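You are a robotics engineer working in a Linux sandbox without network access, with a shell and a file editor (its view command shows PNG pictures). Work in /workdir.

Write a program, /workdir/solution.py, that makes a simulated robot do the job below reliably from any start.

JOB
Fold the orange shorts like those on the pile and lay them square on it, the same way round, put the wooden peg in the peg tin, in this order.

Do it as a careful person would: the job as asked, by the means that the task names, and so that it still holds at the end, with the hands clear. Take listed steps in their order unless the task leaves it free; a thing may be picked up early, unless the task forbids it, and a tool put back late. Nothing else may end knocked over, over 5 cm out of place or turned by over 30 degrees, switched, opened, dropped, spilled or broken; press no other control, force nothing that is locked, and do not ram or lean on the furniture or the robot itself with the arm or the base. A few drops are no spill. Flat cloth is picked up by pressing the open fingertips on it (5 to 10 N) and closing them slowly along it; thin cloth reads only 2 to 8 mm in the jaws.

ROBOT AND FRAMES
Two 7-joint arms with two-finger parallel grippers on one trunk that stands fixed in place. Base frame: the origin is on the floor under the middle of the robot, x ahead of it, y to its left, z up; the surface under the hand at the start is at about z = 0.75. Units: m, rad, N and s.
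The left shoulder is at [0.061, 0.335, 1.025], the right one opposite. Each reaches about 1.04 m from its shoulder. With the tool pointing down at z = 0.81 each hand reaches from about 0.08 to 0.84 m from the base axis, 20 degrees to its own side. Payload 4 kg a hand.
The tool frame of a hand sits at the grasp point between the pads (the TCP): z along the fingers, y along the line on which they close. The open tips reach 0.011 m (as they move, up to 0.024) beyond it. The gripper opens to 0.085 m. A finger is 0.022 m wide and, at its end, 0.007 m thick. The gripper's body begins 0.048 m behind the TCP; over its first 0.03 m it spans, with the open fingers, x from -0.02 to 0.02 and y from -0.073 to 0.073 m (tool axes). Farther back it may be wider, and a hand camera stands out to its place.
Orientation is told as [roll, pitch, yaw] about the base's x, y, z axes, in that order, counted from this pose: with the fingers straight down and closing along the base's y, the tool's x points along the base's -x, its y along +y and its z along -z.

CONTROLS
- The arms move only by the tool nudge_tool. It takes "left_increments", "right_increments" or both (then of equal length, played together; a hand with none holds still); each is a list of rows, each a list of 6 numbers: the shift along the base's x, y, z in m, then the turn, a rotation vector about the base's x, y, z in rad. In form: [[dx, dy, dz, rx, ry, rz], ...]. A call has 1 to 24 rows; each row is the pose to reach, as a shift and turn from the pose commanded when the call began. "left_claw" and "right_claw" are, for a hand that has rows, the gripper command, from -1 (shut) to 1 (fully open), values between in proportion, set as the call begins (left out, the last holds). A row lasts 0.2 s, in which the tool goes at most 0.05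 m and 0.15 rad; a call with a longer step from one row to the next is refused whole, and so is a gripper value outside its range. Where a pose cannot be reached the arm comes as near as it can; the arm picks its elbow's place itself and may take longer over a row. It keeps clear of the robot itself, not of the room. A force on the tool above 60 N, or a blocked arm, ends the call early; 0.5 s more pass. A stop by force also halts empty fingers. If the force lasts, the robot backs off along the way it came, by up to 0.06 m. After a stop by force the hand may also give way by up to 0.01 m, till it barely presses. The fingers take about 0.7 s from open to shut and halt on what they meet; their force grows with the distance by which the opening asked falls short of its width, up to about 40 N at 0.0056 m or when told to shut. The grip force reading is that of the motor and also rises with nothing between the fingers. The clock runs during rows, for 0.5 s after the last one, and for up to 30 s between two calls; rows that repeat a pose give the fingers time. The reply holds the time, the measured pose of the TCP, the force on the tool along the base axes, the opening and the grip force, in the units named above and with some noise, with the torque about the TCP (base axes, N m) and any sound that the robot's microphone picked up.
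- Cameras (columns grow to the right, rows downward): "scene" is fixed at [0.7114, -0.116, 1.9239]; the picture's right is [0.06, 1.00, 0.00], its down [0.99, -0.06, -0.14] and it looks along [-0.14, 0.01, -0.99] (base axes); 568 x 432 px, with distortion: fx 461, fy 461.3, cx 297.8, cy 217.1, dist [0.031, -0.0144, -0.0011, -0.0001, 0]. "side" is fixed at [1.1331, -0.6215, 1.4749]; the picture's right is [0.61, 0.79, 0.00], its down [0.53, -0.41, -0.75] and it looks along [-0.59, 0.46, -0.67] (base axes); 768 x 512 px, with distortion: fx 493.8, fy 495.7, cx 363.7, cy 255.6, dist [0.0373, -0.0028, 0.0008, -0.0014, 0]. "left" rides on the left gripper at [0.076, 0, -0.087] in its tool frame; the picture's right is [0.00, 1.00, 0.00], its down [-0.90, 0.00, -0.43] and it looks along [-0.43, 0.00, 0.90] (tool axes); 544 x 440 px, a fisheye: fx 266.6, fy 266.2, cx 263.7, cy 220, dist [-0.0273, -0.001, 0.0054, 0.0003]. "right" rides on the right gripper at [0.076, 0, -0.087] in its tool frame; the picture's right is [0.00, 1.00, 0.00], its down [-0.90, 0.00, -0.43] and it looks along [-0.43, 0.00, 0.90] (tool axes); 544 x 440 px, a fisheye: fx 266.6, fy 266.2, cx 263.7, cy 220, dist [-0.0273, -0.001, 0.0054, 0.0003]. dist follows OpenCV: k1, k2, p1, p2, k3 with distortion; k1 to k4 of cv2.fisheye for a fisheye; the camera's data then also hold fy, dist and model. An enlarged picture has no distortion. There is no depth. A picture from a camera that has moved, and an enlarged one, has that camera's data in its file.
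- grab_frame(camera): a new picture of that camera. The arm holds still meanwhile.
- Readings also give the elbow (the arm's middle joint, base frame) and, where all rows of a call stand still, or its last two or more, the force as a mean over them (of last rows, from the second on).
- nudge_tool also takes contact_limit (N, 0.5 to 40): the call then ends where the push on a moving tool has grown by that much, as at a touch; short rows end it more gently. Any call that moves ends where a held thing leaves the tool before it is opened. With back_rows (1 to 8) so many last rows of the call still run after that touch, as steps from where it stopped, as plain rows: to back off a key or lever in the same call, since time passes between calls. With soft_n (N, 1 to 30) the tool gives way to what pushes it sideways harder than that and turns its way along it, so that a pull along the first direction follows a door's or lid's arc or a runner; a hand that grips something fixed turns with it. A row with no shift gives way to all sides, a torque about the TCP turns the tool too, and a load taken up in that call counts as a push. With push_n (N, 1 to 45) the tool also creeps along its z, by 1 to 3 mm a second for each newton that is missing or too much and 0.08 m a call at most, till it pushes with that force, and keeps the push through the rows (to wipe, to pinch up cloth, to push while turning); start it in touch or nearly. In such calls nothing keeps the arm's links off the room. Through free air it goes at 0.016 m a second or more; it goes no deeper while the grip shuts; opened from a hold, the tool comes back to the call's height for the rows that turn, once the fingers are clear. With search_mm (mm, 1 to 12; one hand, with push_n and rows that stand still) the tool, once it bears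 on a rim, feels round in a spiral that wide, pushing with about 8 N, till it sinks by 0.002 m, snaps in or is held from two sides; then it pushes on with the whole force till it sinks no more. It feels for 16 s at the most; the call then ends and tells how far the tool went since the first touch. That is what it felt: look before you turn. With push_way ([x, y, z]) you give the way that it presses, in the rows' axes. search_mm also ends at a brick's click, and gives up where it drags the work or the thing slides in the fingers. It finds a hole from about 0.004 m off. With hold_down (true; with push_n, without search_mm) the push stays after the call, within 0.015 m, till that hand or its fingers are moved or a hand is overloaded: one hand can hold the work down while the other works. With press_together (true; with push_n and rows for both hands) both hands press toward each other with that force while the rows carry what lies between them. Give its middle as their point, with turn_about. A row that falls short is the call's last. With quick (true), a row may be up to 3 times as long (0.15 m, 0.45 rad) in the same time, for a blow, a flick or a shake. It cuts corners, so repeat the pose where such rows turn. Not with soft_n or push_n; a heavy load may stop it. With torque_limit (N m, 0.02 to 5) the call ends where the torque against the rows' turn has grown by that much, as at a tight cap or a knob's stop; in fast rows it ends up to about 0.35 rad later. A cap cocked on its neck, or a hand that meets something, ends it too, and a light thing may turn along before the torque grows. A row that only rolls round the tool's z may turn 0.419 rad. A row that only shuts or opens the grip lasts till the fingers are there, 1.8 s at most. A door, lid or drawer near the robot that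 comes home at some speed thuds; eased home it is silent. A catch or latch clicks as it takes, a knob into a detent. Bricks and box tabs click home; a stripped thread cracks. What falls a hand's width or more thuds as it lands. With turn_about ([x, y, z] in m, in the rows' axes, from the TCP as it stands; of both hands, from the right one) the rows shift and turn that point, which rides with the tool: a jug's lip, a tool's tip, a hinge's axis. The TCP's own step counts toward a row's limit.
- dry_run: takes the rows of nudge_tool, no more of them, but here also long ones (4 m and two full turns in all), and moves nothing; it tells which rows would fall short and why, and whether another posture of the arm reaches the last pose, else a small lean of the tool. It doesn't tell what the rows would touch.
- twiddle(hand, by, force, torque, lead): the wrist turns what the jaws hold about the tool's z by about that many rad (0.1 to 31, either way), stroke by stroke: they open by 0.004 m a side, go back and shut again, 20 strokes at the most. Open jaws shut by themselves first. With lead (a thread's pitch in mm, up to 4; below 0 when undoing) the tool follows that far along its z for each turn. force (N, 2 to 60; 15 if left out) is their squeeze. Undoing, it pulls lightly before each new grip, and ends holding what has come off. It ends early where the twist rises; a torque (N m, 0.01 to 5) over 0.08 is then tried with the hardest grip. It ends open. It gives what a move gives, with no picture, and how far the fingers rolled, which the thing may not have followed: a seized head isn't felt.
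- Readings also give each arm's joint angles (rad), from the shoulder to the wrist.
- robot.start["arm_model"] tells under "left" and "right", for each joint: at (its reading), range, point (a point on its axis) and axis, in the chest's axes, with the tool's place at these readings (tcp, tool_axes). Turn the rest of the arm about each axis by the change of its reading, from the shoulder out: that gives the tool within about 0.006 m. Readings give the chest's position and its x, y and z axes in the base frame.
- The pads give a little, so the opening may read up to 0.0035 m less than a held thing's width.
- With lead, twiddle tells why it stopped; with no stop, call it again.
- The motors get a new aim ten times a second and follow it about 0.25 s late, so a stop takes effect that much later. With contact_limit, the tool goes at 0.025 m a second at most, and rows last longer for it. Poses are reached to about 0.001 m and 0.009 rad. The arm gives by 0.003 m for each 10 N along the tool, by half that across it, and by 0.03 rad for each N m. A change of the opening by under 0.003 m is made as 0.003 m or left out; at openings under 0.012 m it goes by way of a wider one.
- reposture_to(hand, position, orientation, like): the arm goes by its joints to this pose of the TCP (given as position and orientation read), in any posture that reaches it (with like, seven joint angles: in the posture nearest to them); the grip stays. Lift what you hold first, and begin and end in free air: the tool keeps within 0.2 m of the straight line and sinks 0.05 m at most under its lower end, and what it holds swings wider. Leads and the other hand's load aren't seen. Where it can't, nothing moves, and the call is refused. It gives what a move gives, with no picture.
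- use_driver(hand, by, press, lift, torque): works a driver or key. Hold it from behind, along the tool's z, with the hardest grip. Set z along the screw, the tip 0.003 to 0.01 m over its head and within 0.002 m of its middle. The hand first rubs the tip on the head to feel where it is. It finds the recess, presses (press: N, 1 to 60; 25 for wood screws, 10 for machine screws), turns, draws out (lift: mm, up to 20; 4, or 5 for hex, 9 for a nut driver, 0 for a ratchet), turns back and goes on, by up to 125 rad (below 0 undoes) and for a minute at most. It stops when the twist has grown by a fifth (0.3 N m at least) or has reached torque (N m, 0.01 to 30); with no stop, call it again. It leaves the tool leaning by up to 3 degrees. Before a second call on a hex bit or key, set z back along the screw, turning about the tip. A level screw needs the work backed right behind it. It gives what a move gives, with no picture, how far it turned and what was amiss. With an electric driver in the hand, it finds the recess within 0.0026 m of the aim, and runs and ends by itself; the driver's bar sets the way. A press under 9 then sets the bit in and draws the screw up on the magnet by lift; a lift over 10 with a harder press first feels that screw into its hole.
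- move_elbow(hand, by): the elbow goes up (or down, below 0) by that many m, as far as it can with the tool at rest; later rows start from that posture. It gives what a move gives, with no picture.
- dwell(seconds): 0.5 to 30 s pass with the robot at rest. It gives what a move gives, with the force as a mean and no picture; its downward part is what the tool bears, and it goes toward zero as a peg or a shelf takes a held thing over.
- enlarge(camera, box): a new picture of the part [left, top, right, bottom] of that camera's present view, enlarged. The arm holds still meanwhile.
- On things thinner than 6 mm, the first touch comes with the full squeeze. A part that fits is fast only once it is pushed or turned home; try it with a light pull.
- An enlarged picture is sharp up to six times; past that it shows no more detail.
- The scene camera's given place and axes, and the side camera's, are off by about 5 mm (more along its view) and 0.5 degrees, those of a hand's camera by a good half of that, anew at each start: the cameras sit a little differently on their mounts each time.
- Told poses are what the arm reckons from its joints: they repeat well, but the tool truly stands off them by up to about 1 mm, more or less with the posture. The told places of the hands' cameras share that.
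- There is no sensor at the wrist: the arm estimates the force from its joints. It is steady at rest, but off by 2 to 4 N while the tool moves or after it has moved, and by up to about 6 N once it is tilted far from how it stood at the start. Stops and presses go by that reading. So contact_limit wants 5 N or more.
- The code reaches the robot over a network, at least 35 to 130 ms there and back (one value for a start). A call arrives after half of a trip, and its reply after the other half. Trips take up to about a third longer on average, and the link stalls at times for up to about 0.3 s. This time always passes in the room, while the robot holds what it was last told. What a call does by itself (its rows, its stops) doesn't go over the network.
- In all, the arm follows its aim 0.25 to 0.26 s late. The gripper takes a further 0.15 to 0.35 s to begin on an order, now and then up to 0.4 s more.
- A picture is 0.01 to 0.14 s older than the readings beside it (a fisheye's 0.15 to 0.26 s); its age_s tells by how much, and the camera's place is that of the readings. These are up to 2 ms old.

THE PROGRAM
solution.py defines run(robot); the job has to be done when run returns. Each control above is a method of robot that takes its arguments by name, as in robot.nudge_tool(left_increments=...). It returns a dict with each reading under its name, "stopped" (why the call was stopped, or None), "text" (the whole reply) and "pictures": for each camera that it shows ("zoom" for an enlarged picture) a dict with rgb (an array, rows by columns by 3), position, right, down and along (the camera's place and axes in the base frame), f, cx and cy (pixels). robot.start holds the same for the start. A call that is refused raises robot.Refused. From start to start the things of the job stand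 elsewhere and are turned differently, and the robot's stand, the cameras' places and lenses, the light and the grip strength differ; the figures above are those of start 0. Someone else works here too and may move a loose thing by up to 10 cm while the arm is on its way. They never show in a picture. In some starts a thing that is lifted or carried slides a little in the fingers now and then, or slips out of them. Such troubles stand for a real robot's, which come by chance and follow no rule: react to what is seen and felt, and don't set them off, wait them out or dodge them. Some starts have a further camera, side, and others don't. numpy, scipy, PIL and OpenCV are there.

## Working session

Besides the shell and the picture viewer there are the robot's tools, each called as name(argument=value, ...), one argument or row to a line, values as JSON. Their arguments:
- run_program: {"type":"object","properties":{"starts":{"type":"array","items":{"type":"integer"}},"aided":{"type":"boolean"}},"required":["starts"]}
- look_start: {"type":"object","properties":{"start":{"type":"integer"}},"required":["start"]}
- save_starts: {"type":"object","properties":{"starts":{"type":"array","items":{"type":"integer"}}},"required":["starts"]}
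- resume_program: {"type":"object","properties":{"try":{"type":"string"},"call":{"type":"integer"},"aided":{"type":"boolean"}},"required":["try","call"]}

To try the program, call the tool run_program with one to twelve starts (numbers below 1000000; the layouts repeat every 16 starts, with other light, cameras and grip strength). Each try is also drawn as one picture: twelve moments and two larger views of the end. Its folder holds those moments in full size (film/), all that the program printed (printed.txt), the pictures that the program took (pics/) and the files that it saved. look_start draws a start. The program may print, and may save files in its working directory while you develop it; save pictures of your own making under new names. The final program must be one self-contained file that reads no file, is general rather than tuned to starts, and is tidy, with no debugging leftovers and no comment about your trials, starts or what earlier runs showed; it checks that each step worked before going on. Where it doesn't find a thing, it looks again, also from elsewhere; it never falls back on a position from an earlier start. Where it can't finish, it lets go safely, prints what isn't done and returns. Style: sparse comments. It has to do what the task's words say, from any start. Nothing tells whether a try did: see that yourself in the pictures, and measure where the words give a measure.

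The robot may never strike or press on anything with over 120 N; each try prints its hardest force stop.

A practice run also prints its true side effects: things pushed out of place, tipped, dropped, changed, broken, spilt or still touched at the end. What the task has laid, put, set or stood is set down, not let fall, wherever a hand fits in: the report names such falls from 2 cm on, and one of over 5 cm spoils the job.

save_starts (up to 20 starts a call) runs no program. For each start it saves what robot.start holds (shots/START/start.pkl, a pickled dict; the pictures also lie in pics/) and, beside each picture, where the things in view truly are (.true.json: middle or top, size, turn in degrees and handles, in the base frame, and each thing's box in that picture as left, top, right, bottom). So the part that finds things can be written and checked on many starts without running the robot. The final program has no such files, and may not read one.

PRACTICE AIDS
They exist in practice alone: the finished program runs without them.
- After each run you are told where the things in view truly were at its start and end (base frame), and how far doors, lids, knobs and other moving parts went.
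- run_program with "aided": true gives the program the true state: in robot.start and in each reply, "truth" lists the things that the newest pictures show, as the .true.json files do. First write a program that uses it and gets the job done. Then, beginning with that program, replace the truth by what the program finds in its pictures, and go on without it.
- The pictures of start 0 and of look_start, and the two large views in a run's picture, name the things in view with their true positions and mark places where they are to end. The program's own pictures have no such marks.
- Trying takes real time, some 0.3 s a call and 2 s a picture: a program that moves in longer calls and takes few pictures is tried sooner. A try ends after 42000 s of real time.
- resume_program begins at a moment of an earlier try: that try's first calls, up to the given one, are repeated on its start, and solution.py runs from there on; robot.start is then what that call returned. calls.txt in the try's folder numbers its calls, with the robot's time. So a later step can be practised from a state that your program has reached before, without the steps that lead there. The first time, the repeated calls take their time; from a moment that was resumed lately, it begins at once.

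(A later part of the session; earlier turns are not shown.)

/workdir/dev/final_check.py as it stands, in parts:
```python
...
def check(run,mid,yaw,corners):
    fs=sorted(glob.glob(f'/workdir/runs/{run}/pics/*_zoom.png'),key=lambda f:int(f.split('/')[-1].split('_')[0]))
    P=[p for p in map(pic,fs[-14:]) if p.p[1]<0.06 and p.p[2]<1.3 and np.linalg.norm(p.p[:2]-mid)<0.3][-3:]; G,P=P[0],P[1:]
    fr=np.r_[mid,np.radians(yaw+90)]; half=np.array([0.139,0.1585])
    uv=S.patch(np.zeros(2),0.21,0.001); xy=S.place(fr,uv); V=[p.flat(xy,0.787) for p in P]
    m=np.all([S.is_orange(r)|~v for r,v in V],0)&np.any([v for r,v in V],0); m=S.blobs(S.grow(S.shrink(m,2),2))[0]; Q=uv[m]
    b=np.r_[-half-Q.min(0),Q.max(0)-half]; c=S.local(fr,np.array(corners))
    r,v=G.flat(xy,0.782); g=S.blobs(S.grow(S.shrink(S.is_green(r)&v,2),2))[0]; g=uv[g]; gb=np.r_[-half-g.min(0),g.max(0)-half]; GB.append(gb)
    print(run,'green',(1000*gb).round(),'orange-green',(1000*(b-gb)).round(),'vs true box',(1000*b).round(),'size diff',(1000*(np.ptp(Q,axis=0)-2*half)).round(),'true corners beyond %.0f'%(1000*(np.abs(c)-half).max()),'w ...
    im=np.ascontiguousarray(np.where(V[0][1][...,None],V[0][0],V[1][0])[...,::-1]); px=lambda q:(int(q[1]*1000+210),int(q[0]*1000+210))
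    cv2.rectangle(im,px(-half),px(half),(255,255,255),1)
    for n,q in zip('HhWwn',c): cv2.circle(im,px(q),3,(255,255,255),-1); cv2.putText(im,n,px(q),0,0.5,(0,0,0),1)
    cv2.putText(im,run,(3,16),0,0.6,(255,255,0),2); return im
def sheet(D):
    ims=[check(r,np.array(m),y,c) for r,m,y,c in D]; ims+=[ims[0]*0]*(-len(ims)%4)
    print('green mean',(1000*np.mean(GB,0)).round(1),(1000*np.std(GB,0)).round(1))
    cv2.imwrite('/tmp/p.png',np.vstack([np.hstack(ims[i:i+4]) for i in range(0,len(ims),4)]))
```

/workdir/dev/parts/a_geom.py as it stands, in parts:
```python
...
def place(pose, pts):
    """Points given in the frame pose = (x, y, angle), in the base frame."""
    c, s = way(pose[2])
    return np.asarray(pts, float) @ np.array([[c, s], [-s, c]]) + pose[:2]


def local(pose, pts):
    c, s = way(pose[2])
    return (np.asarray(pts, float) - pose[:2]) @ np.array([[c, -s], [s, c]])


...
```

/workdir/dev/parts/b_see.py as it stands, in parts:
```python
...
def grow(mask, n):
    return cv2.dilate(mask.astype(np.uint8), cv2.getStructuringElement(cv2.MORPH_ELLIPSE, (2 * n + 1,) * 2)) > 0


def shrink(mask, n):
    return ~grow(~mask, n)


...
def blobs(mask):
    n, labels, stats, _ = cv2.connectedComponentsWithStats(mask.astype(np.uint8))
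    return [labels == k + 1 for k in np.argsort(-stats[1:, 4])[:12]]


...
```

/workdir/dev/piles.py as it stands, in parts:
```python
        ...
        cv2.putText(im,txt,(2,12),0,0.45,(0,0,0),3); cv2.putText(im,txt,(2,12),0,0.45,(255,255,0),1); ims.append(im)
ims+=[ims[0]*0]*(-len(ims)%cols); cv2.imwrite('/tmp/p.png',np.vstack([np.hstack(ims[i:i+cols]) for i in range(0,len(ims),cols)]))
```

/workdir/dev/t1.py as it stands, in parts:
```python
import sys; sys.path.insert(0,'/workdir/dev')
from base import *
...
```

View /workdir/runs/034_start111/film.png

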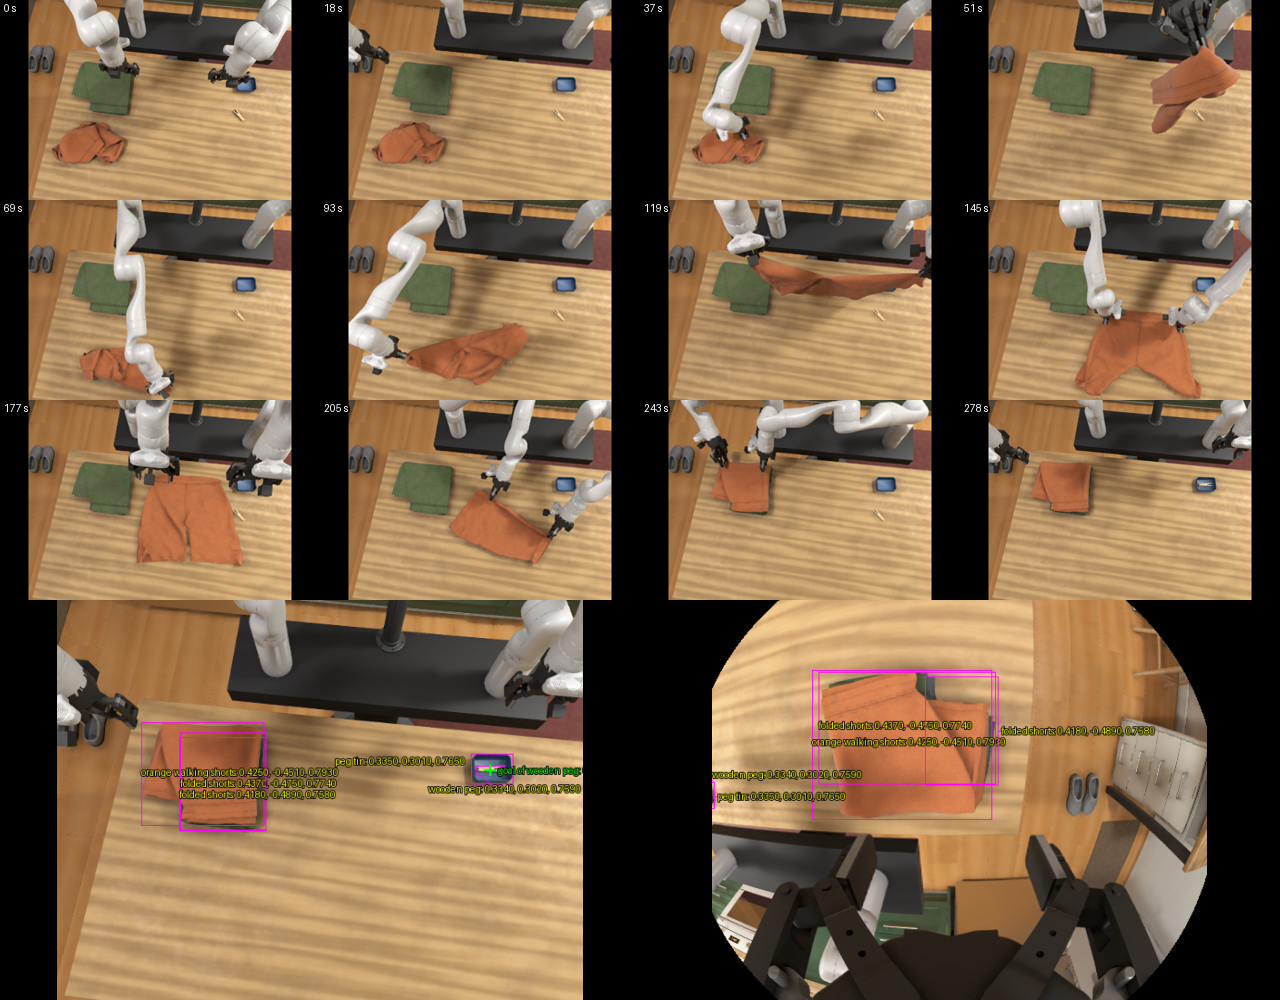

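```bash
cd /workdir; python3 -c "
import cv2,glob
for f in sorted(glob.glob('runs/034_*/film.png')): print(f,cv2.imread(f).shape)
"; ls shots | tr '\n' ' '; ls shots/0 shots/0/pics; cat shots/0/pics/000_scene.json
```

```text
runs/034_start111/film.png (1000, 1280, 3)
runs/034_start112/film.png (1000, 1280, 3)
runs/034_start114/film.png (1000, 1280, 3)
runs/034_start115/film.png (1000, 1280, 3)
runs/034_start117/film.png (1000, 1280, 3)
runs/034_start118/film.png (1000, 1280, 3)
runs/034_start119/film.png (1000, 1280, 3)
runs/034_start120/film.png (1000, 1280, 3)
runs/034_start121/film.png (1000, 1280, 3)
runs/034_start122/film.png (1000, 1280, 3)
runs/034_start123/film.png (1000, 1280, 3)
runs/034_start124/film.png (1000, 1280, 3)
0 1 10 11 12 13 14 15 2 3 4 5 5000 5001 5002 5003 5004 5005 5006 5007 5008 5009 5010 5011 5012 5013 5014 5015 5016 5017 5018 5019 5020 5021 5022 5023 5024 5025 5026 5027 5028 5029 5030 5031 5032 5033 5034 5035 5036 5037 5038 5039 5040 5041 5042 5043 5044 5045 5046 5047 5048 5049 5050 5051 5052 5053 5054 5055 5056 5057 5058 5059 6 7 8 9 shots/0:
pics
start.pkl

shots/0/pics:
000_left.json
000_left.png
000_left.true.json
000_right.json
000_right.png
000_right.true.json
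000_scene.json
000_scene.png
000_scene.true.json
000_side.json
000_side.png
000_side.true.json
{"position": [0.7114, -0.116, 1.9239], "right": [0.0582, 0.9983, 0.0], "down": [0.9889, -0.0577, -0.1372], "along": [-0.137, 0.008, -0.9905], "f": 461.0, "cx": 297.8, "cy": 217.1, "fy": 461.3, "dist": [0.031, -0.0144, -0.0011, -0.0001, 0], "model": "radial", "age_s": 0.022}
```

```bash
cd /workdir; cat > /tmp/c34.py <<'E'
import sys; sys.path.insert(0,'/workdir/dev')
import numpy as np,cv2,sol as S
np.set_printoptions(linewidth=200,suppress=True)
m7=S.place(np.array([0.496,-0.131,-0.158]),[0.139,-0.1585])
D=[(111,(0.437,-0.475),-88,[[0.514,-0.614],[0.498,-0.612],[0.569,-0.492],[0.573,-0.482],[0.559,-0.311],[0.425,-0.451]]),
(112,(0.483,-0.472),-93,[[0.537,-0.615],[0.513,-0.618],[0.616,-0.501],[0.621,-0.502],[0.62,-0.323],[0.472,-0.451]]),
(114,(0.422,-0.451),-89,[[0.48,-0.596],[0.498,-0.573],[0.566,-0.488],[0.558,-0.47],[0.55,-0.295],[0.413,-0.434]]),
(115,(0.423,-0.332),-90,[[0.457,-0.443],[0.455,-0.488],[0.542,-0.37],[0.544,-0.353],[0.552,-0.189],[0.408,-0.317]]),
(117,(0.428,-0.333),-91,[[0.459,-0.464],[0.477,-0.477],[0.557,-0.371],[0.529,-0.353],[0.564,-0.21],[0.413,-0.319]]),
(118,(0.535,-0.498),-71,[[0.626,-0.611],[0.622,-0.612],[0.663,-0.494],[0.668,-0.473],[0.598,-0.318],[0.512,-0.485]]),
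(119,m7,-99,[[0.644,-0.449],[0.606,-0.457],[0.728,-0.338],[0.729,-0.36],[0.748,-0.175],[0.593,-0.282]]),
(120,(0.527,-0.39),-87,[[0.597,-0.525],[0.615,-0.517],[0.669,-0.403],[0.652,-0.429],[0.653,-0.247],[0.519,-0.371]]),
(121,(0.507,-0.411),-77,[[0.599,-0.532],[0.597,-0.544],[0.634,-0.412],[0.638,-0.386],[0.593,-0.246],[0.491,-0.398]]),
(122,(0.471,-0.492),-106,[[0.485,-0.646],[0.498,-0.642],[0.597,-0.541],[0.575,-0.547],[0.642,-0.399],[0.467,-0.475]]),
(123,(0.431,-0.52),-86,[[0.492,-0.649],[0.467,-0.66],[0.57,-0.522],[0.562,-0.529],[0.535,-0.353],[0.41,-0.498]]),
(124,(0.483,-0.467),-89,[[0.557,-0.595],[0.531,-0.616],[0.609,-0.493],[0.609,-0.499],[0.616,-0.327],[0.471,-0.448]])]
half=np.array([0.139,0.1585]); ims=[]
for s,m,y,c in D:
    c=S.local(np.r_[m,np.radians(y+90)],np.array(c))
    print(s,'corners beyond %.0f'%(1000*(np.abs(c[:5])-half).max()),'hem edge %.0f'%(1000*(-c[:2,1].min()-half[1])),'waist edge %.0f'%(1000*(c[2:5,0].max()-half[0])),'waist mid',(1000*(c[4]-half)).round(),'middle',(1000*c[5]).round())
    f=cv2.imread(f'/workdir/runs/034_start{s}/film.png')
    row=[]
    for part,r in ((f[400:600,988:1252],48),(f[600:,712:1207],130)):
        b,g,rr=cv2.split(part.astype(float)); k=S.blobs(S.shrink(S.grow((rr>1.55*g)&(rr>90)&(g>1.1*b),2),5))
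        k=max(k[:3],key=lambda q:q.sum()-1e5*(q[0].any() or q[:,0].any() or q[-1].any() or q[:,-1].any())) if k else np.ones(part.shape[:2],bool)
        p=np.argwhere(k); p=(p.min(0)+p.max(0))/2
        row.append(cv2.resize(cv2.getRectSubPix(part,(2*r,2*r),(float(p[1]),float(p[0]))),(280,280),interpolation=cv2.INTER_CUBIC))
    im=np.hstack(row); cv2.putText(im,str(s),(3,18),0,0.7,(255,255,0),2); ims.append(im)
cv2.imwrite('/tmp/p.png',np.vstack([np.hstack(ims[i:i+3]) for i in range(0,12,3)]))
E
python3 /tmp/c34.py
```

```text
111 corners beyond 1 hem edge -17 waist edge -3 waist mid [-11.   1.] middle [-11.  24.]
112 corners beyond 0 hem edge -14 waist edge 0 waist mid [-10.  -3.] middle [-12.  20.]
114 corners beyond 4 hem edge -13 waist edge 4 waist mid [-8. -5.] middle [-9. 17.]
115 corners beyond -3 hem edge -3 waist edge -10 waist mid [-10. -15.] middle [-15.  15.]
117 corners beyond -5 hem edge -15 waist edge -5 waist mid [ -5. -33.] middle [-15.  14.]
118 corners beyond -5 hem edge -22 waist edge -5 waist mid [-21.  -9.] middle [-18.  20.]
119 corners beyond -4 hem edge -12 waist edge -12 waist mid [-22.  -4.] middle [-19.  25.]
120 corners beyond 2 hem edge -20 waist edge 2 waist mid [ -6. -22.] middle [-7. 19.]
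121 corners beyond -6 hem edge -9 waist edge -6 waist mid [-18. -17.] middle [-13.  16.]
122 corners beyond -0 hem edge -14 waist edge -0 waist mid [ -0. -22.] middle [-9. 15.]
123 corners beyond 1 hem edge -16 waist edge -0 waist mid [-24.   1.] middle [-19.  23.]
124 corners beyond -4 hem edge -9 waist edge -4 waist mid [ -4. -21.] middle [-12.  19.]
```

View /tmp/p.png

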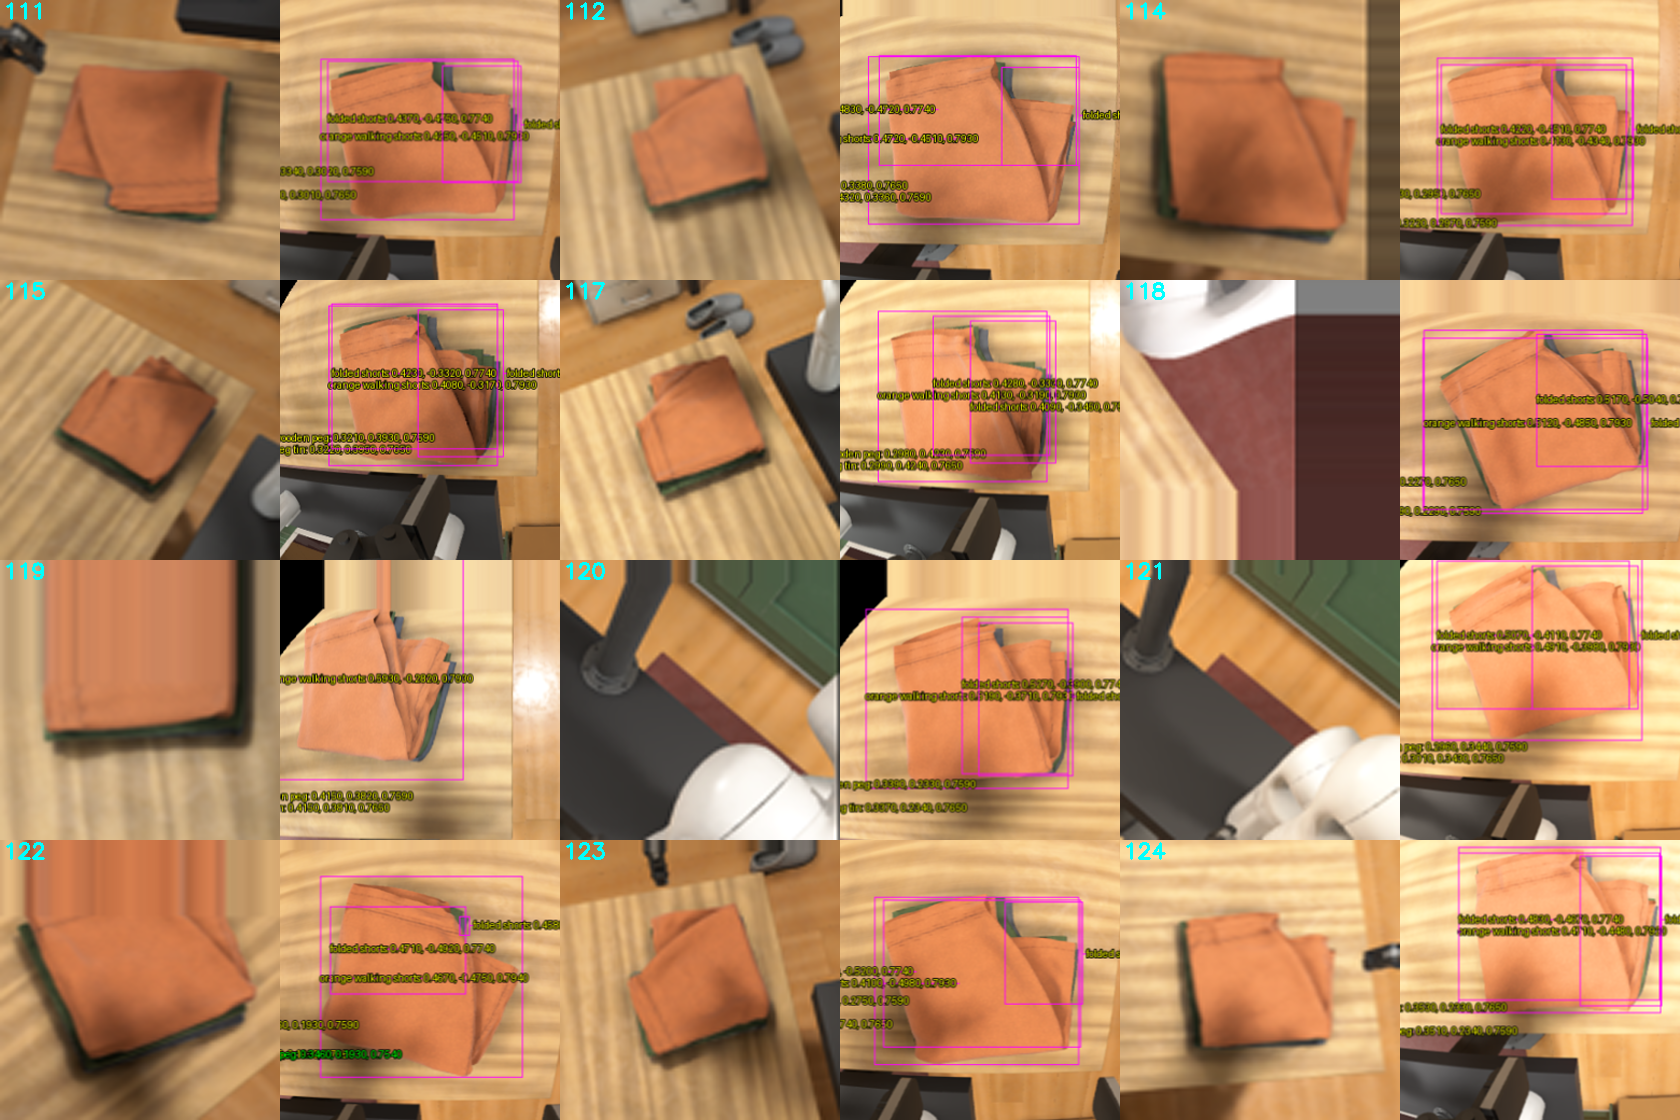

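run_program(
  starts=[125,126,127,129,130,131,132,135,137,138,139,140],
  aided=false,
)

```text
start 125: the program ran to its end; ended at 631 s after 313 calls; force stops 0; side effects: none; picture: runs/035_start125/film.png
truly, at the start (base frame, m): orange walking shorts middle [0.753, -0.376, 0.778], its own corners (two of the hem, then the upper outer ends) [[0.791, -0.398, 0.751], [0.781, -0.305, 0.751], [0.795, -0.291, 0.794], [0.82, -0.418, 0.76]], the middle of its top edge [0.761, -0.293, 0.801], 22% lying open; wooden peg middle [0.446, 0.311, 0.755], turned -61.0 degrees; peg tin top [0.316, 0.369, 0.754], turned -88.0 degrees; peg tin middle [0.316, 0.369, 0.765], turned -88.0 degrees; folded shorts middle [0.429, -0.438, 0.774], turned -85.0 degrees; folded shorts middle [0.412, -0.45, 0.758], turned -87.0 degrees
truly, at the end (base frame, m): orange walking shorts middle [0.413, -0.426, 0.793], its own corners (two of the hem, then the upper outer ends) [[0.515, -0.563, 0.787], [0.495, -0.582, 0.787], [0.55, -0.467, 0.803], [0.564, -0.456, 0.789]], the middle of its top edge [0.538, -0.281, 0.791], 30% lying open; wooden peg middle [0.311, 0.368, 0.759], turned 94.0 degrees; peg tin top [0.316, 0.369, 0.754], turned -88.0 degrees; peg tin middle [0.316, 0.369, 0.765], turned -88.0 degrees; folded shorts middle [0.429, -0.438, 0.774], turned -85.0 degrees; folded shorts middle [0.412, -0.45, 0.758], turned -87.0 degrees

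start 126: the program ran to its end; ended at 266 s after 134 calls; force stops 0; side effects: none; picture: runs/035_start126/film.png
truly, at the start (base frame, m): orange walking shorts middle [0.759, -0.374, 0.778], its own corners (two of the hem, then the upper outer ends) [[0.796, -0.397, 0.751], [0.789, -0.304, 0.751], [0.803, -0.291, 0.794], [0.824, -0.418, 0.76]], the middle of its top edge [0.769, -0.291, 0.801], 22% lying open; wooden peg middle [0.491, 0.356, 0.755], turned -163.0 degrees; peg tin top [0.312, 0.376, 0.754], turned -109.0 degrees; peg tin middle [0.312, 0.376, 0.765], turned -109.0 degrees; folded shorts middle [0.431, -0.447, 0.774], turned -88.0 degrees; folded shorts middle [0.412, -0.461, 0.758], turned -91.0 degrees
truly, at the end (base frame, m): orange walking shorts middle [0.417, -0.427, 0.793], its own corners (two of the hem, then the upper outer ends) [[0.506, -0.574, 0.779], [0.484, -0.592, 0.794], [0.558, -0.472, 0.803], [0.564, -0.452, 0.795]], the middle of its top edge [0.547, -0.297, 0.801], 30% lying open; wooden peg middle [0.313, 0.375, 0.759], turned -108.0 degrees; peg tin top [0.312, 0.376, 0.754], turned -109.0 degrees; peg tin middle [0.312, 0.376, 0.765], turned -109.0 degrees; folded shorts middle [0.431, -0.447, 0.774], turned -88.0 degrees; folded shorts middle [0.412, -0.461, 0.758], turned -91.0 degrees

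start 127: the program ran to its end; ended at 478 s after 225 calls; force stops 0; side effects: none; picture: runs/035_start127/film.png
truly, at the start (base frame, m): orange walking shorts middle [0.735, -0.488, 0.778], its own corners (two of the hem, then the upper outer ends) [[0.772, -0.511, 0.751], [0.765, -0.418, 0.751], [0.779, -0.405, 0.794], [0.8, -0.532, 0.76]], the middle of its top edge [0.745, -0.405, 0.801], 22% lying open; wooden peg middle [0.507, 0.272, 0.755], turned 44.0 degrees; peg tin top [0.335, 0.301, 0.754], turned -85.0 degrees; folded shorts middle [0.437, -0.475, 0.774], turned -88.0 degrees; folded shorts middle [0.418, -0.489, 0.758], turned -91.0 degrees; peg tin middle [0.335, 0.301, 0.765], turned -85.0 degrees
truly, at the end (base frame, m): orange walking shorts middle [0.424, -0.454, 0.793], its own corners (two of the hem, then the upper outer ends) [[0.521, -0.598, 0.789], [0.495, -0.612, 0.784], [0.554, -0.504, 0.81], [0.574, -0.498, 0.802]], the middle of its top edge [0.561, -0.319, 0.8], 30% lying open; wooden peg middle [0.336, 0.299, 0.759], turned -85.0 degrees; peg tin top [0.335, 0.301, 0.754], turned -85.0 degrees; peg tin middle [0.335, 0.301, 0.765], turned -85.0 degrees; folded shorts middle [0.437, -0.475, 0.774], turned -88.0 degrees; folded shorts middle [0.418, -0.489, 0.758], turned -91.0 degrees

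start 129: the program ran to its end; ended at 496 s after 238 calls; force stops 0; side effects: none; picture: runs/035_start129/film.png
truly, at the start (base frame, m): orange walking shorts middle [0.473, 0.053, 0.782], its own corners (two of the hem, then the upper outer ends) [[0.418, 0.074, 0.751], [0.435, -0.055, 0.751], [0.553, -0.067, 0.752], [0.569, 0.084, 0.753]], the middle of its top edge [0.498, -0.024, 0.752], 18% lying open; wooden peg middle [0.505, 0.394, 0.755], turned 15.0 degrees; peg tin top [0.344, 0.449, 0.754], turned -73.0 degrees; peg tin middle [0.344, 0.449, 0.765], turned -73.0 degrees
truly, at the end (base frame, m): orange walking shorts middle [0.474, -0.337, 0.793], its own corners (two of the hem, then the upper outer ends) [[0.561, -0.458, 0.793], [0.607, -0.45, 0.794], [0.615, -0.342, 0.794], [0.612, -0.317, 0.795]], the middle of its top edge [0.565, -0.164, 0.795], 30% lying open; wooden peg middle [0.343, 0.45, 0.759], turned 107.0 degrees; peg tin top [0.344, 0.449, 0.754], turned -73.0 degrees; peg tin middle [0.344, 0.449, 0.765], turned -73.0 degrees; folded shorts middle [0.492, -0.346, 0.774], turned -70.0 degrees; folded shorts middle [0.473, -0.351, 0.758], turned -73.0 degrees

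start 130: the program ran to its end; ended at 488 s after 239 calls; force stops 0; side effects: none; picture: runs/035_start130/film.png
truly, at the start (base frame, m): orange walking shorts middle [0.754, -0.431, 0.778], its own corners (two of the hem, then the upper outer ends) [[0.79, -0.455, 0.751], [0.785, -0.362, 0.751], [0.8, -0.349, 0.794], [0.818, -0.476, 0.76]], the middle of its top edge [0.766, -0.349, 0.801], 22% lying open; wooden peg middle [0.521, 0.345, 0.755], turned -44.0 degrees; peg tin top [0.323, 0.295, 0.754], turned -57.0 degrees; folded shorts middle [0.422, -0.451, 0.774], turned -89.0 degrees; folded shorts middle [0.404, -0.466, 0.758], turned -91.0 degrees; peg tin middle [0.323, 0.295, 0.765], turned -57.0 degrees
truly, at the end (base frame, m): orange walking shorts middle [0.406, -0.432, 0.793], its own corners (two of the hem, then the upper outer ends) [[0.496, -0.582, 0.808], [0.482, -0.59, 0.797], [0.539, -0.463, 0.794], [0.522, -0.434, 0.792]], the middle of its top edge [0.539, -0.306, 0.792], 29% lying open; wooden peg middle [0.323, 0.297, 0.759], turned -58.0 degrees; peg tin top [0.323, 0.295, 0.754], turned -57.0 degrees; peg tin middle [0.323, 0.295, 0.765], turned -57.0 degrees; folded shorts middle [0.422, -0.451, 0.774], turned -89.0 degrees; folded shorts middle [0.404, -0.466, 0.758], turned -91.0 degrees

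start 131: the program ran to its end; ended at 1014 s after 478 calls; force stops 0; side effects: none; picture: runs/035_start131/film.png
truly, at the start (base frame, m): orange walking shorts middle [0.755, -0.339, 0.778], its own corners (two of the hem, then the upper outer ends) [[0.794, -0.356, 0.751], [0.775, -0.265, 0.751], [0.787, -0.25, 0.794], [0.825, -0.373, 0.76]], the middle of its top edge [0.753, -0.255, 0.801], 22% lying open; wooden peg middle [0.512, 0.465, 0.755], turned -6.0 degrees; peg tin top [0.322, 0.396, 0.754], turned -94.0 degrees; folded shorts middle [0.424, -0.332, 0.774], turned -90.0 degrees; peg tin middle [0.322, 0.396, 0.765], turned -94.0 degrees; folded shorts middle [0.404, -0.345, 0.758], turned -93.0 degrees
truly, at the end (base frame, m): orange walking shorts middle [0.408, -0.312, 0.794], its own corners (two of the hem, then the upper outer ends) [[0.475, -0.458, 0.798], [0.459, -0.479, 0.784], [0.539, -0.379, 0.807], [0.549, -0.352, 0.794]], the middle of its top edge [0.559, -0.21, 0.799], 29% lying open; wooden peg middle [0.321, 0.393, 0.759], turned 88.0 degrees; peg tin top [0.322, 0.396, 0.754], turned -94.0 degrees; peg tin middle [0.322, 0.396, 0.765], turned -94.0 degrees; folded shorts middle [0.422, -0.332, 0.774], turned -91.0 degrees; folded shorts middle [0.404, -0.345, 0.758], turned -93.0 degrees

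start 132: the program ran to its end; ended at 444 s after 212 calls; force stops 0; side effects: none; picture: runs/035_start132/film.png
truly, at the start (base frame, m): orange walking shorts middle [0.537, 0.026, 0.782], its own corners (two of the hem, then the upper outer ends) [[0.592, 0.006, 0.751], [0.575, 0.135, 0.751], [0.457, 0.147, 0.752], [0.441, -0.004, 0.753]], the middle of its top edge [0.512, 0.103, 0.752], 18% lying open; wooden peg middle [0.572, 0.423, 0.755], turned -163.0 degrees; peg tin top [0.39, 0.439, 0.754], turned -64.0 degrees; peg tin middle [0.39, 0.439, 0.765], turned -64.0 degrees
truly, at the end (base frame, m): orange walking shorts middle [0.518, -0.283, 0.793], its own corners (two of the hem, then the upper outer ends) [[0.54, -0.452, 0.784], [0.56, -0.464, 0.793], [0.663, -0.341, 0.787], [0.655, -0.334, 0.804]], the middle of its top edge [0.676, -0.158, 0.801], 30% lying open; wooden peg middle [0.392, 0.441, 0.759], turned 116.0 degrees; peg tin top [0.39, 0.439, 0.754], turned -64.0 degrees; peg tin middle [0.39, 0.439, 0.765], turned -64.0 degrees; folded shorts middle [0.534, -0.303, 0.774], turned -97.0 degrees

start 135: the program ran to its end; ended at 283 s after 144 calls; force stops 0; side effects: none; picture: runs/035_start135/film.png
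truly, at the start (base frame, m): orange walking shorts middle [0.523, 0.103, 0.782], its own corners (two of the hem, then the upper outer ends) [[0.468, 0.124, 0.751], [0.485, -0.005, 0.751], [0.603, -0.017, 0.752], [0.619, 0.134, 0.753]], the middle of its top edge [0.548, 0.026, 0.752], 18% lying open; wooden peg middle [0.578, 0.468, 0.755], turned 113.0 degrees; peg tin top [0.415, 0.381, 0.754], turned -104.0 degrees; peg tin middle [0.415, 0.381, 0.765], turned -104.0 degrees
truly, at the end (base frame, m): orange walking shorts middle [0.597, -0.283, 0.793], its own corners (two of the hem, then the upper outer ends) [[0.657, -0.436, 0.803], [0.623, -0.452, 0.793], [0.728, -0.348, 0.824], [0.739, -0.352, 0.791]], the middle of its top edge [0.769, -0.185, 0.794], 30% lying open; wooden peg middle [0.417, 0.38, 0.759], turned -104.0 degrees; peg tin top [0.415, 0.381, 0.754], turned -104.0 degrees; peg tin middle [0.415, 0.381, 0.765], turned -104.0 degrees

start 137: the program ran to its end; ended at 519 s after 253 calls; force stops 0; side effects: none; picture: runs/035_start137/film.png
truly, at the start (base frame, m): orange walking shorts middle [0.473, 0.003, 0.782], its own corners (two of the hem, then the upper outer ends) [[0.418, 0.024, 0.751], [0.435, -0.105, 0.751], [0.553, -0.117, 0.752], [0.569, 0.034, 0.753]], the middle of its top edge [0.498, -0.074, 0.752], 18% lying open; wooden peg middle [0.519, 0.359, 0.755], turned 131.0 degrees; peg tin top [0.301, 0.343, 0.754], turned -91.0 degrees; peg tin middle [0.301, 0.343, 0.765], turned -91.0 degrees
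truly, at the end (base frame, m): orange walking shorts middle [0.488, -0.402, 0.793], its own corners (two of the hem, then the upper outer ends) [[0.594, -0.549, 0.788], [0.582, -0.553, 0.788], [0.641, -0.415, 0.815], [0.624, -0.406, 0.806]], the middle of its top edge [0.59, -0.247, 0.789], 29% lying open; wooden peg middle [0.298, 0.345, 0.759], turned -93.0 degrees; peg tin top [0.301, 0.343, 0.754], turned -91.0 degrees; peg tin middle [0.301, 0.343, 0.765], turned -91.0 degrees; folded shorts middle [0.507, -0.411, 0.774], turned -77.0 degrees; folded shorts middle [0.493, -0.42, 0.758], turned -79.0 degrees

start 138: the program ran to its end; ended at 235 s after 120 calls; force stops 0; side effects: none; picture: runs/035_start138/film.png
truly, at the start (base frame, m): orange walking shorts middle [0.487, -0.124, 0.782], its own corners (two of the hem, then the upper outer ends) [[0.542, -0.144, 0.751], [0.525, -0.015, 0.751], [0.407, -0.003, 0.752], [0.391, -0.154, 0.753]], the middle of its top edge [0.462, -0.047, 0.752], 18% lying open; wooden peg middle [0.481, 0.279, 0.755], turned 61.0 degrees; peg tin top [0.346, 0.193, 0.754], turned -119.0 degrees; peg tin middle [0.346, 0.193, 0.765], turned -119.0 degrees
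truly, at the end (base frame, m): orange walking shorts middle [0.465, -0.47, 0.793], its own corners (two of the hem, then the upper outer ends) [[0.506, -0.617, 0.797], [0.467, -0.643, 0.786], [0.589, -0.564, 0.797], [0.585, -0.562, 0.785]], the middle of its top edge [0.641, -0.391, 0.791], 30% lying open; wooden peg middle [0.344, 0.192, 0.759], turned 62.0 degrees; peg tin top [0.346, 0.193, 0.754], turned -119.0 degrees; peg tin middle [0.346, 0.193, 0.765], turned -119.0 degrees; folded shorts middle [0.471, -0.492, 0.774], turned -106.0 degrees; folded shorts middle [0.458, -0.488, 0.758], turned -109.0 degrees

start 139: the program ran to its end; ended at 1042 s after 499 calls; force stops 0; side effects: none; picture: runs/035_start139/film.png
truly, at the start (base frame, m): orange walking shorts middle [0.764, -0.509, 0.778], its own corners (two of the hem, then the upper outer ends) [[0.802, -0.53, 0.751], [0.791, -0.438, 0.751], [0.805, -0.424, 0.794], [0.831, -0.55, 0.76]], the middle of its top edge [0.771, -0.426, 0.801], 22% lying open; wooden peg middle [0.521, 0.243, 0.755], turned -81.0 degrees; peg tin top [0.362, 0.274, 0.754], turned 89.0 degrees; folded shorts middle [0.432, -0.52, 0.774], turned -86.0 degrees; folded shorts middle [0.414, -0.533, 0.758], turned -89.0 degrees; peg tin middle [0.362, 0.274, 0.765], turned 89.0 degrees
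truly, at the end (base frame, m): orange walking shorts middle [0.418, -0.5, 0.793], its own corners (two of the hem, then the upper outer ends) [[0.51, -0.651, 0.796], [0.494, -0.66, 0.783], [0.557, -0.539, 0.812], [0.559, -0.521, 0.795]], the middle of its top edge [0.547, -0.357, 0.786], 30% lying open; wooden peg middle [0.363, 0.275, 0.759], turned -93.0 degrees; peg tin top [0.362, 0.274, 0.754], turned 89.0 degrees; peg tin middle [0.362, 0.274, 0.765], turned 89.0 degrees; folded shorts middle [0.431, -0.52, 0.774], turned -86.0 degrees; folded shorts middle [0.414, -0.533, 0.758], turned -89.0 degrees

start 140: the program ran to its end; ended at 282 s after 135 calls; force stops 0; side effects: none; picture: runs/035_start140/film.png
truly, at the start (base frame, m): orange walking shorts middle [0.797, -0.472, 0.778], its own corners (two of the hem, then the upper outer ends) [[0.832, -0.497, 0.751], [0.832, -0.404, 0.751], [0.847, -0.392, 0.794], [0.859, -0.52, 0.76]], the middle of its top edge [0.813, -0.39, 0.801], 22% lying open; wooden peg middle [0.495, 0.282, 0.755], turned -28.0 degrees; peg tin top [0.353, 0.233, 0.754], turned -104.0 degrees; peg tin middle [0.353, 0.233, 0.765], turned -104.0 degrees; folded shorts middle [0.483, -0.466, 0.774], turned -89.0 degrees; folded shorts middle [0.464, -0.481, 0.758], turned -92.0 degrees
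truly, at the end (base frame, m): orange walking shorts middle [0.476, -0.452, 0.793], its own corners (two of the hem, then the upper outer ends) [[0.552, -0.606, 0.801], [0.529, -0.618, 0.784], [0.62, -0.509, 0.806], [0.62, -0.471, 0.801]], the middle of its top edge [0.619, -0.323, 0.809], 30% lying open; wooden peg middle [0.355, 0.237, 0.759], turned -105.0 degrees; peg tin top [0.353, 0.233, 0.754], turned -104.0 degrees; peg tin middle [0.353, 0.233, 0.765], turned -104.0 degrees; folded shorts middle [0.483, -0.466, 0.774], turned -89.0 degrees; folded shorts middle [0.464, -0.481, 0.758], turned -92.0 degrees
```

```bash
cd /workdir; cmp solution.py runs/035_start125/solution.py && echo same; for d in runs/035_*; do echo "$d pics $(ls $d/pics 2>/dev/null | wc -l) printed $(wc -c < $d/printed.txt)"; done
cat > dev/c35.py <<'E'
import sys; sys.path.insert(0,'/workdir/dev')
from final_check import *
m7=S.place(np.array([0.496,-0.131,-0.158]),[0.139,-0.1585])
sheet([('035_start125',(0.429,-0.438),-85,[[0.515,-0.563],[0.495,-0.582],[0.55,-0.467],[0.564,-0.456],[0.538,-0.281]]),
('035_start126',(0.431,-0.447),-88,[[0.506,-0.574],[0.484,-0.592],[0.558,-0.472],[0.564,-0.452],[0.547,-0.297]]),
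('035_start127',(0.437,-0.475),-88,[[0.521,-0.598],[0.495,-0.612],[0.554,-0.504],[0.574,-0.498],[0.561,-0.319]]),
('035_start129',(0.492,-0.346),-70,[[0.561,-0.458],[0.607,-0.45],[0.615,-0.342],[0.612,-0.317],[0.565,-0.164]]),
('035_start130',(0.422,-0.451),-89,[[0.496,-0.582],[0.482,-0.59],[0.539,-0.463],[0.522,-0.434],[0.539,-0.306]]),
('035_start131',(0.422,-0.332),-91,[[0.475,-0.458],[0.459,-0.479],[0.539,-0.379],[0.549,-0.352],[0.559,-0.21]]),
('035_start132',(0.534,-0.303),-97,[[0.54,-0.452],[0.56,-0.464],[0.663,-0.341],[0.655,-0.334],[0.676,-0.158]]),
('035_start135',m7,-99,[[0.657,-0.436],[0.623,-0.452],[0.728,-0.348],[0.739,-0.352],[0.769,-0.185]]),
('035_start137',(0.507,-0.411),-77,[[0.594,-0.549],[0.582,-0.553],[0.641,-0.415],[0.624,-0.406],[0.59,-0.247]]),
('035_start138',(0.471,-0.492),-106,[[0.506,-0.617],[0.467,-0.643],[0.589,-0.564],[0.585,-0.562],[0.641,-0.391]]),
('035_start139',(0.431,-0.52),-86,[[0.51,-0.651],[0.494,-0.66],[0.557,-0.539],[0.559,-0.521],[0.547,-0.357]]),
('035_start140',(0.483,-0.466),-89,[[0.552,-0.606],[0.529,-0.618],[0.62,-0.509],[0.62,-0.471],[0.619,-0.323]])])
E
python3 dev/c35.py
```

```text
same
runs/035_start125 pics 200 printed 0
runs/035_start126 pics 98 printed 0
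runs/035_start127 pics 152 printed 0
runs/035_start129 pics 160 printed 0
runs/035_start130 pics 160 printed 0
runs/035_start131 pics 300 printed 0
runs/035_start132 pics 138 printed 0
runs/035_start135 pics 104 printed 0
runs/035_start137 pics 168 printed 0
runs/035_start138 pics 90 printed 0
runs/035_start139 pics 308 printed 0
runs/035_start140 pics 98 printed 0
035_start125 green [ -4. -11.  -4.  -3.] orange-green [ 6. -2.  6. -4.] vs true box [  2. -13.   2.  -7.] size diff [  4. -20.] true corners beyond -6 waist mid [-17. -12.]
035_start126 green [-1. -8. -4. -5.] orange-green [ 3. -4.  1.  4.] vs true box [  2. -12.  -3.  -1.] size diff [ -1. -13.] true corners beyond -6 waist mid [-18. -13.]
035_start127 green [  1. -10.  -6.  -6.] orange-green [3. 0. 4. 2.] vs true box [  4. -10.  -2.  -4.] size diff [  2. -14.] true corners beyond -3 waist mid [-10.  -7.]
035_start129 green [ -3. -16.  -5.  -2.] orange-green [ 4.  1. -2. -2.] vs true box [  1. -15.  -7.  -4.] size diff [ -6. -19.] true corners beyond -8 waist mid [ -8. -12.]
035_start130 green [ -3. -12.  -2.  -1.] orange-green [ 4. -8. -9.  1.] vs true box [  1. -20. -11.  -0.] size diff [-10. -20.] true corners beyond -16 waist mid [-19. -16.]
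035_start131 green [ -6.  -7.  -8. -12.] orange-green [16.  8.  2. -5.] vs true box [ 10.   1.  -6. -17.] size diff [  4. -16.] true corners beyond -4 waist mid [ -4. -34.]
035_start132 green [ -4. -14. -10.  -8.] orange-green [13. 10. -3.  9.] vs true box [  9.  -4. -13.   1.] size diff [-4. -3.] true corners beyond 3 waist mid [-16.   3.]
035_start135 green [  5. -18. -13.   1.] orange-green [ 3.  3. 13. -1.] vs true box [  8. -15.   0.  -0.] size diff [  8. -15.] true corners beyond 0 waist mid [  0. -11.]
035_start137 green [-1. -9. -4. -4.] orange-green [ 2. 11. -6. -4.] vs true box [  1.   2. -10.  -8.] size diff [-9. -6.] true corners beyond -3 waist mid [-21. -17.]
035_start138 green [ -6. -13.  -2.  -5.] orange-green [2. 9. 5. 5.] vs true box [-4. -4.  3. -0.] size diff [-1. -4.] true corners beyond -3 waist mid [ -3. -15.]
035_start139 green [ -5.  -6.  -2. -10.] orange-green [ 2. -3.  1. 11.] vs true box [-3. -9. -1.  1.] size diff [-4. -8.] true corners beyond -4 waist mid [-12.  -4.]
035_start140 green [ -1. -11.  -5.  -5.] orange-green [-2. 12. 14.  0.] vs true box [-3.  1.  9. -5.] size diff [ 6. -4.] true corners beyond -1 waist mid [ -1. -18.]
green mean [ -2.3 -10.8  -5.4  -5.5] [3.  3.4 3.3 3.5]
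```

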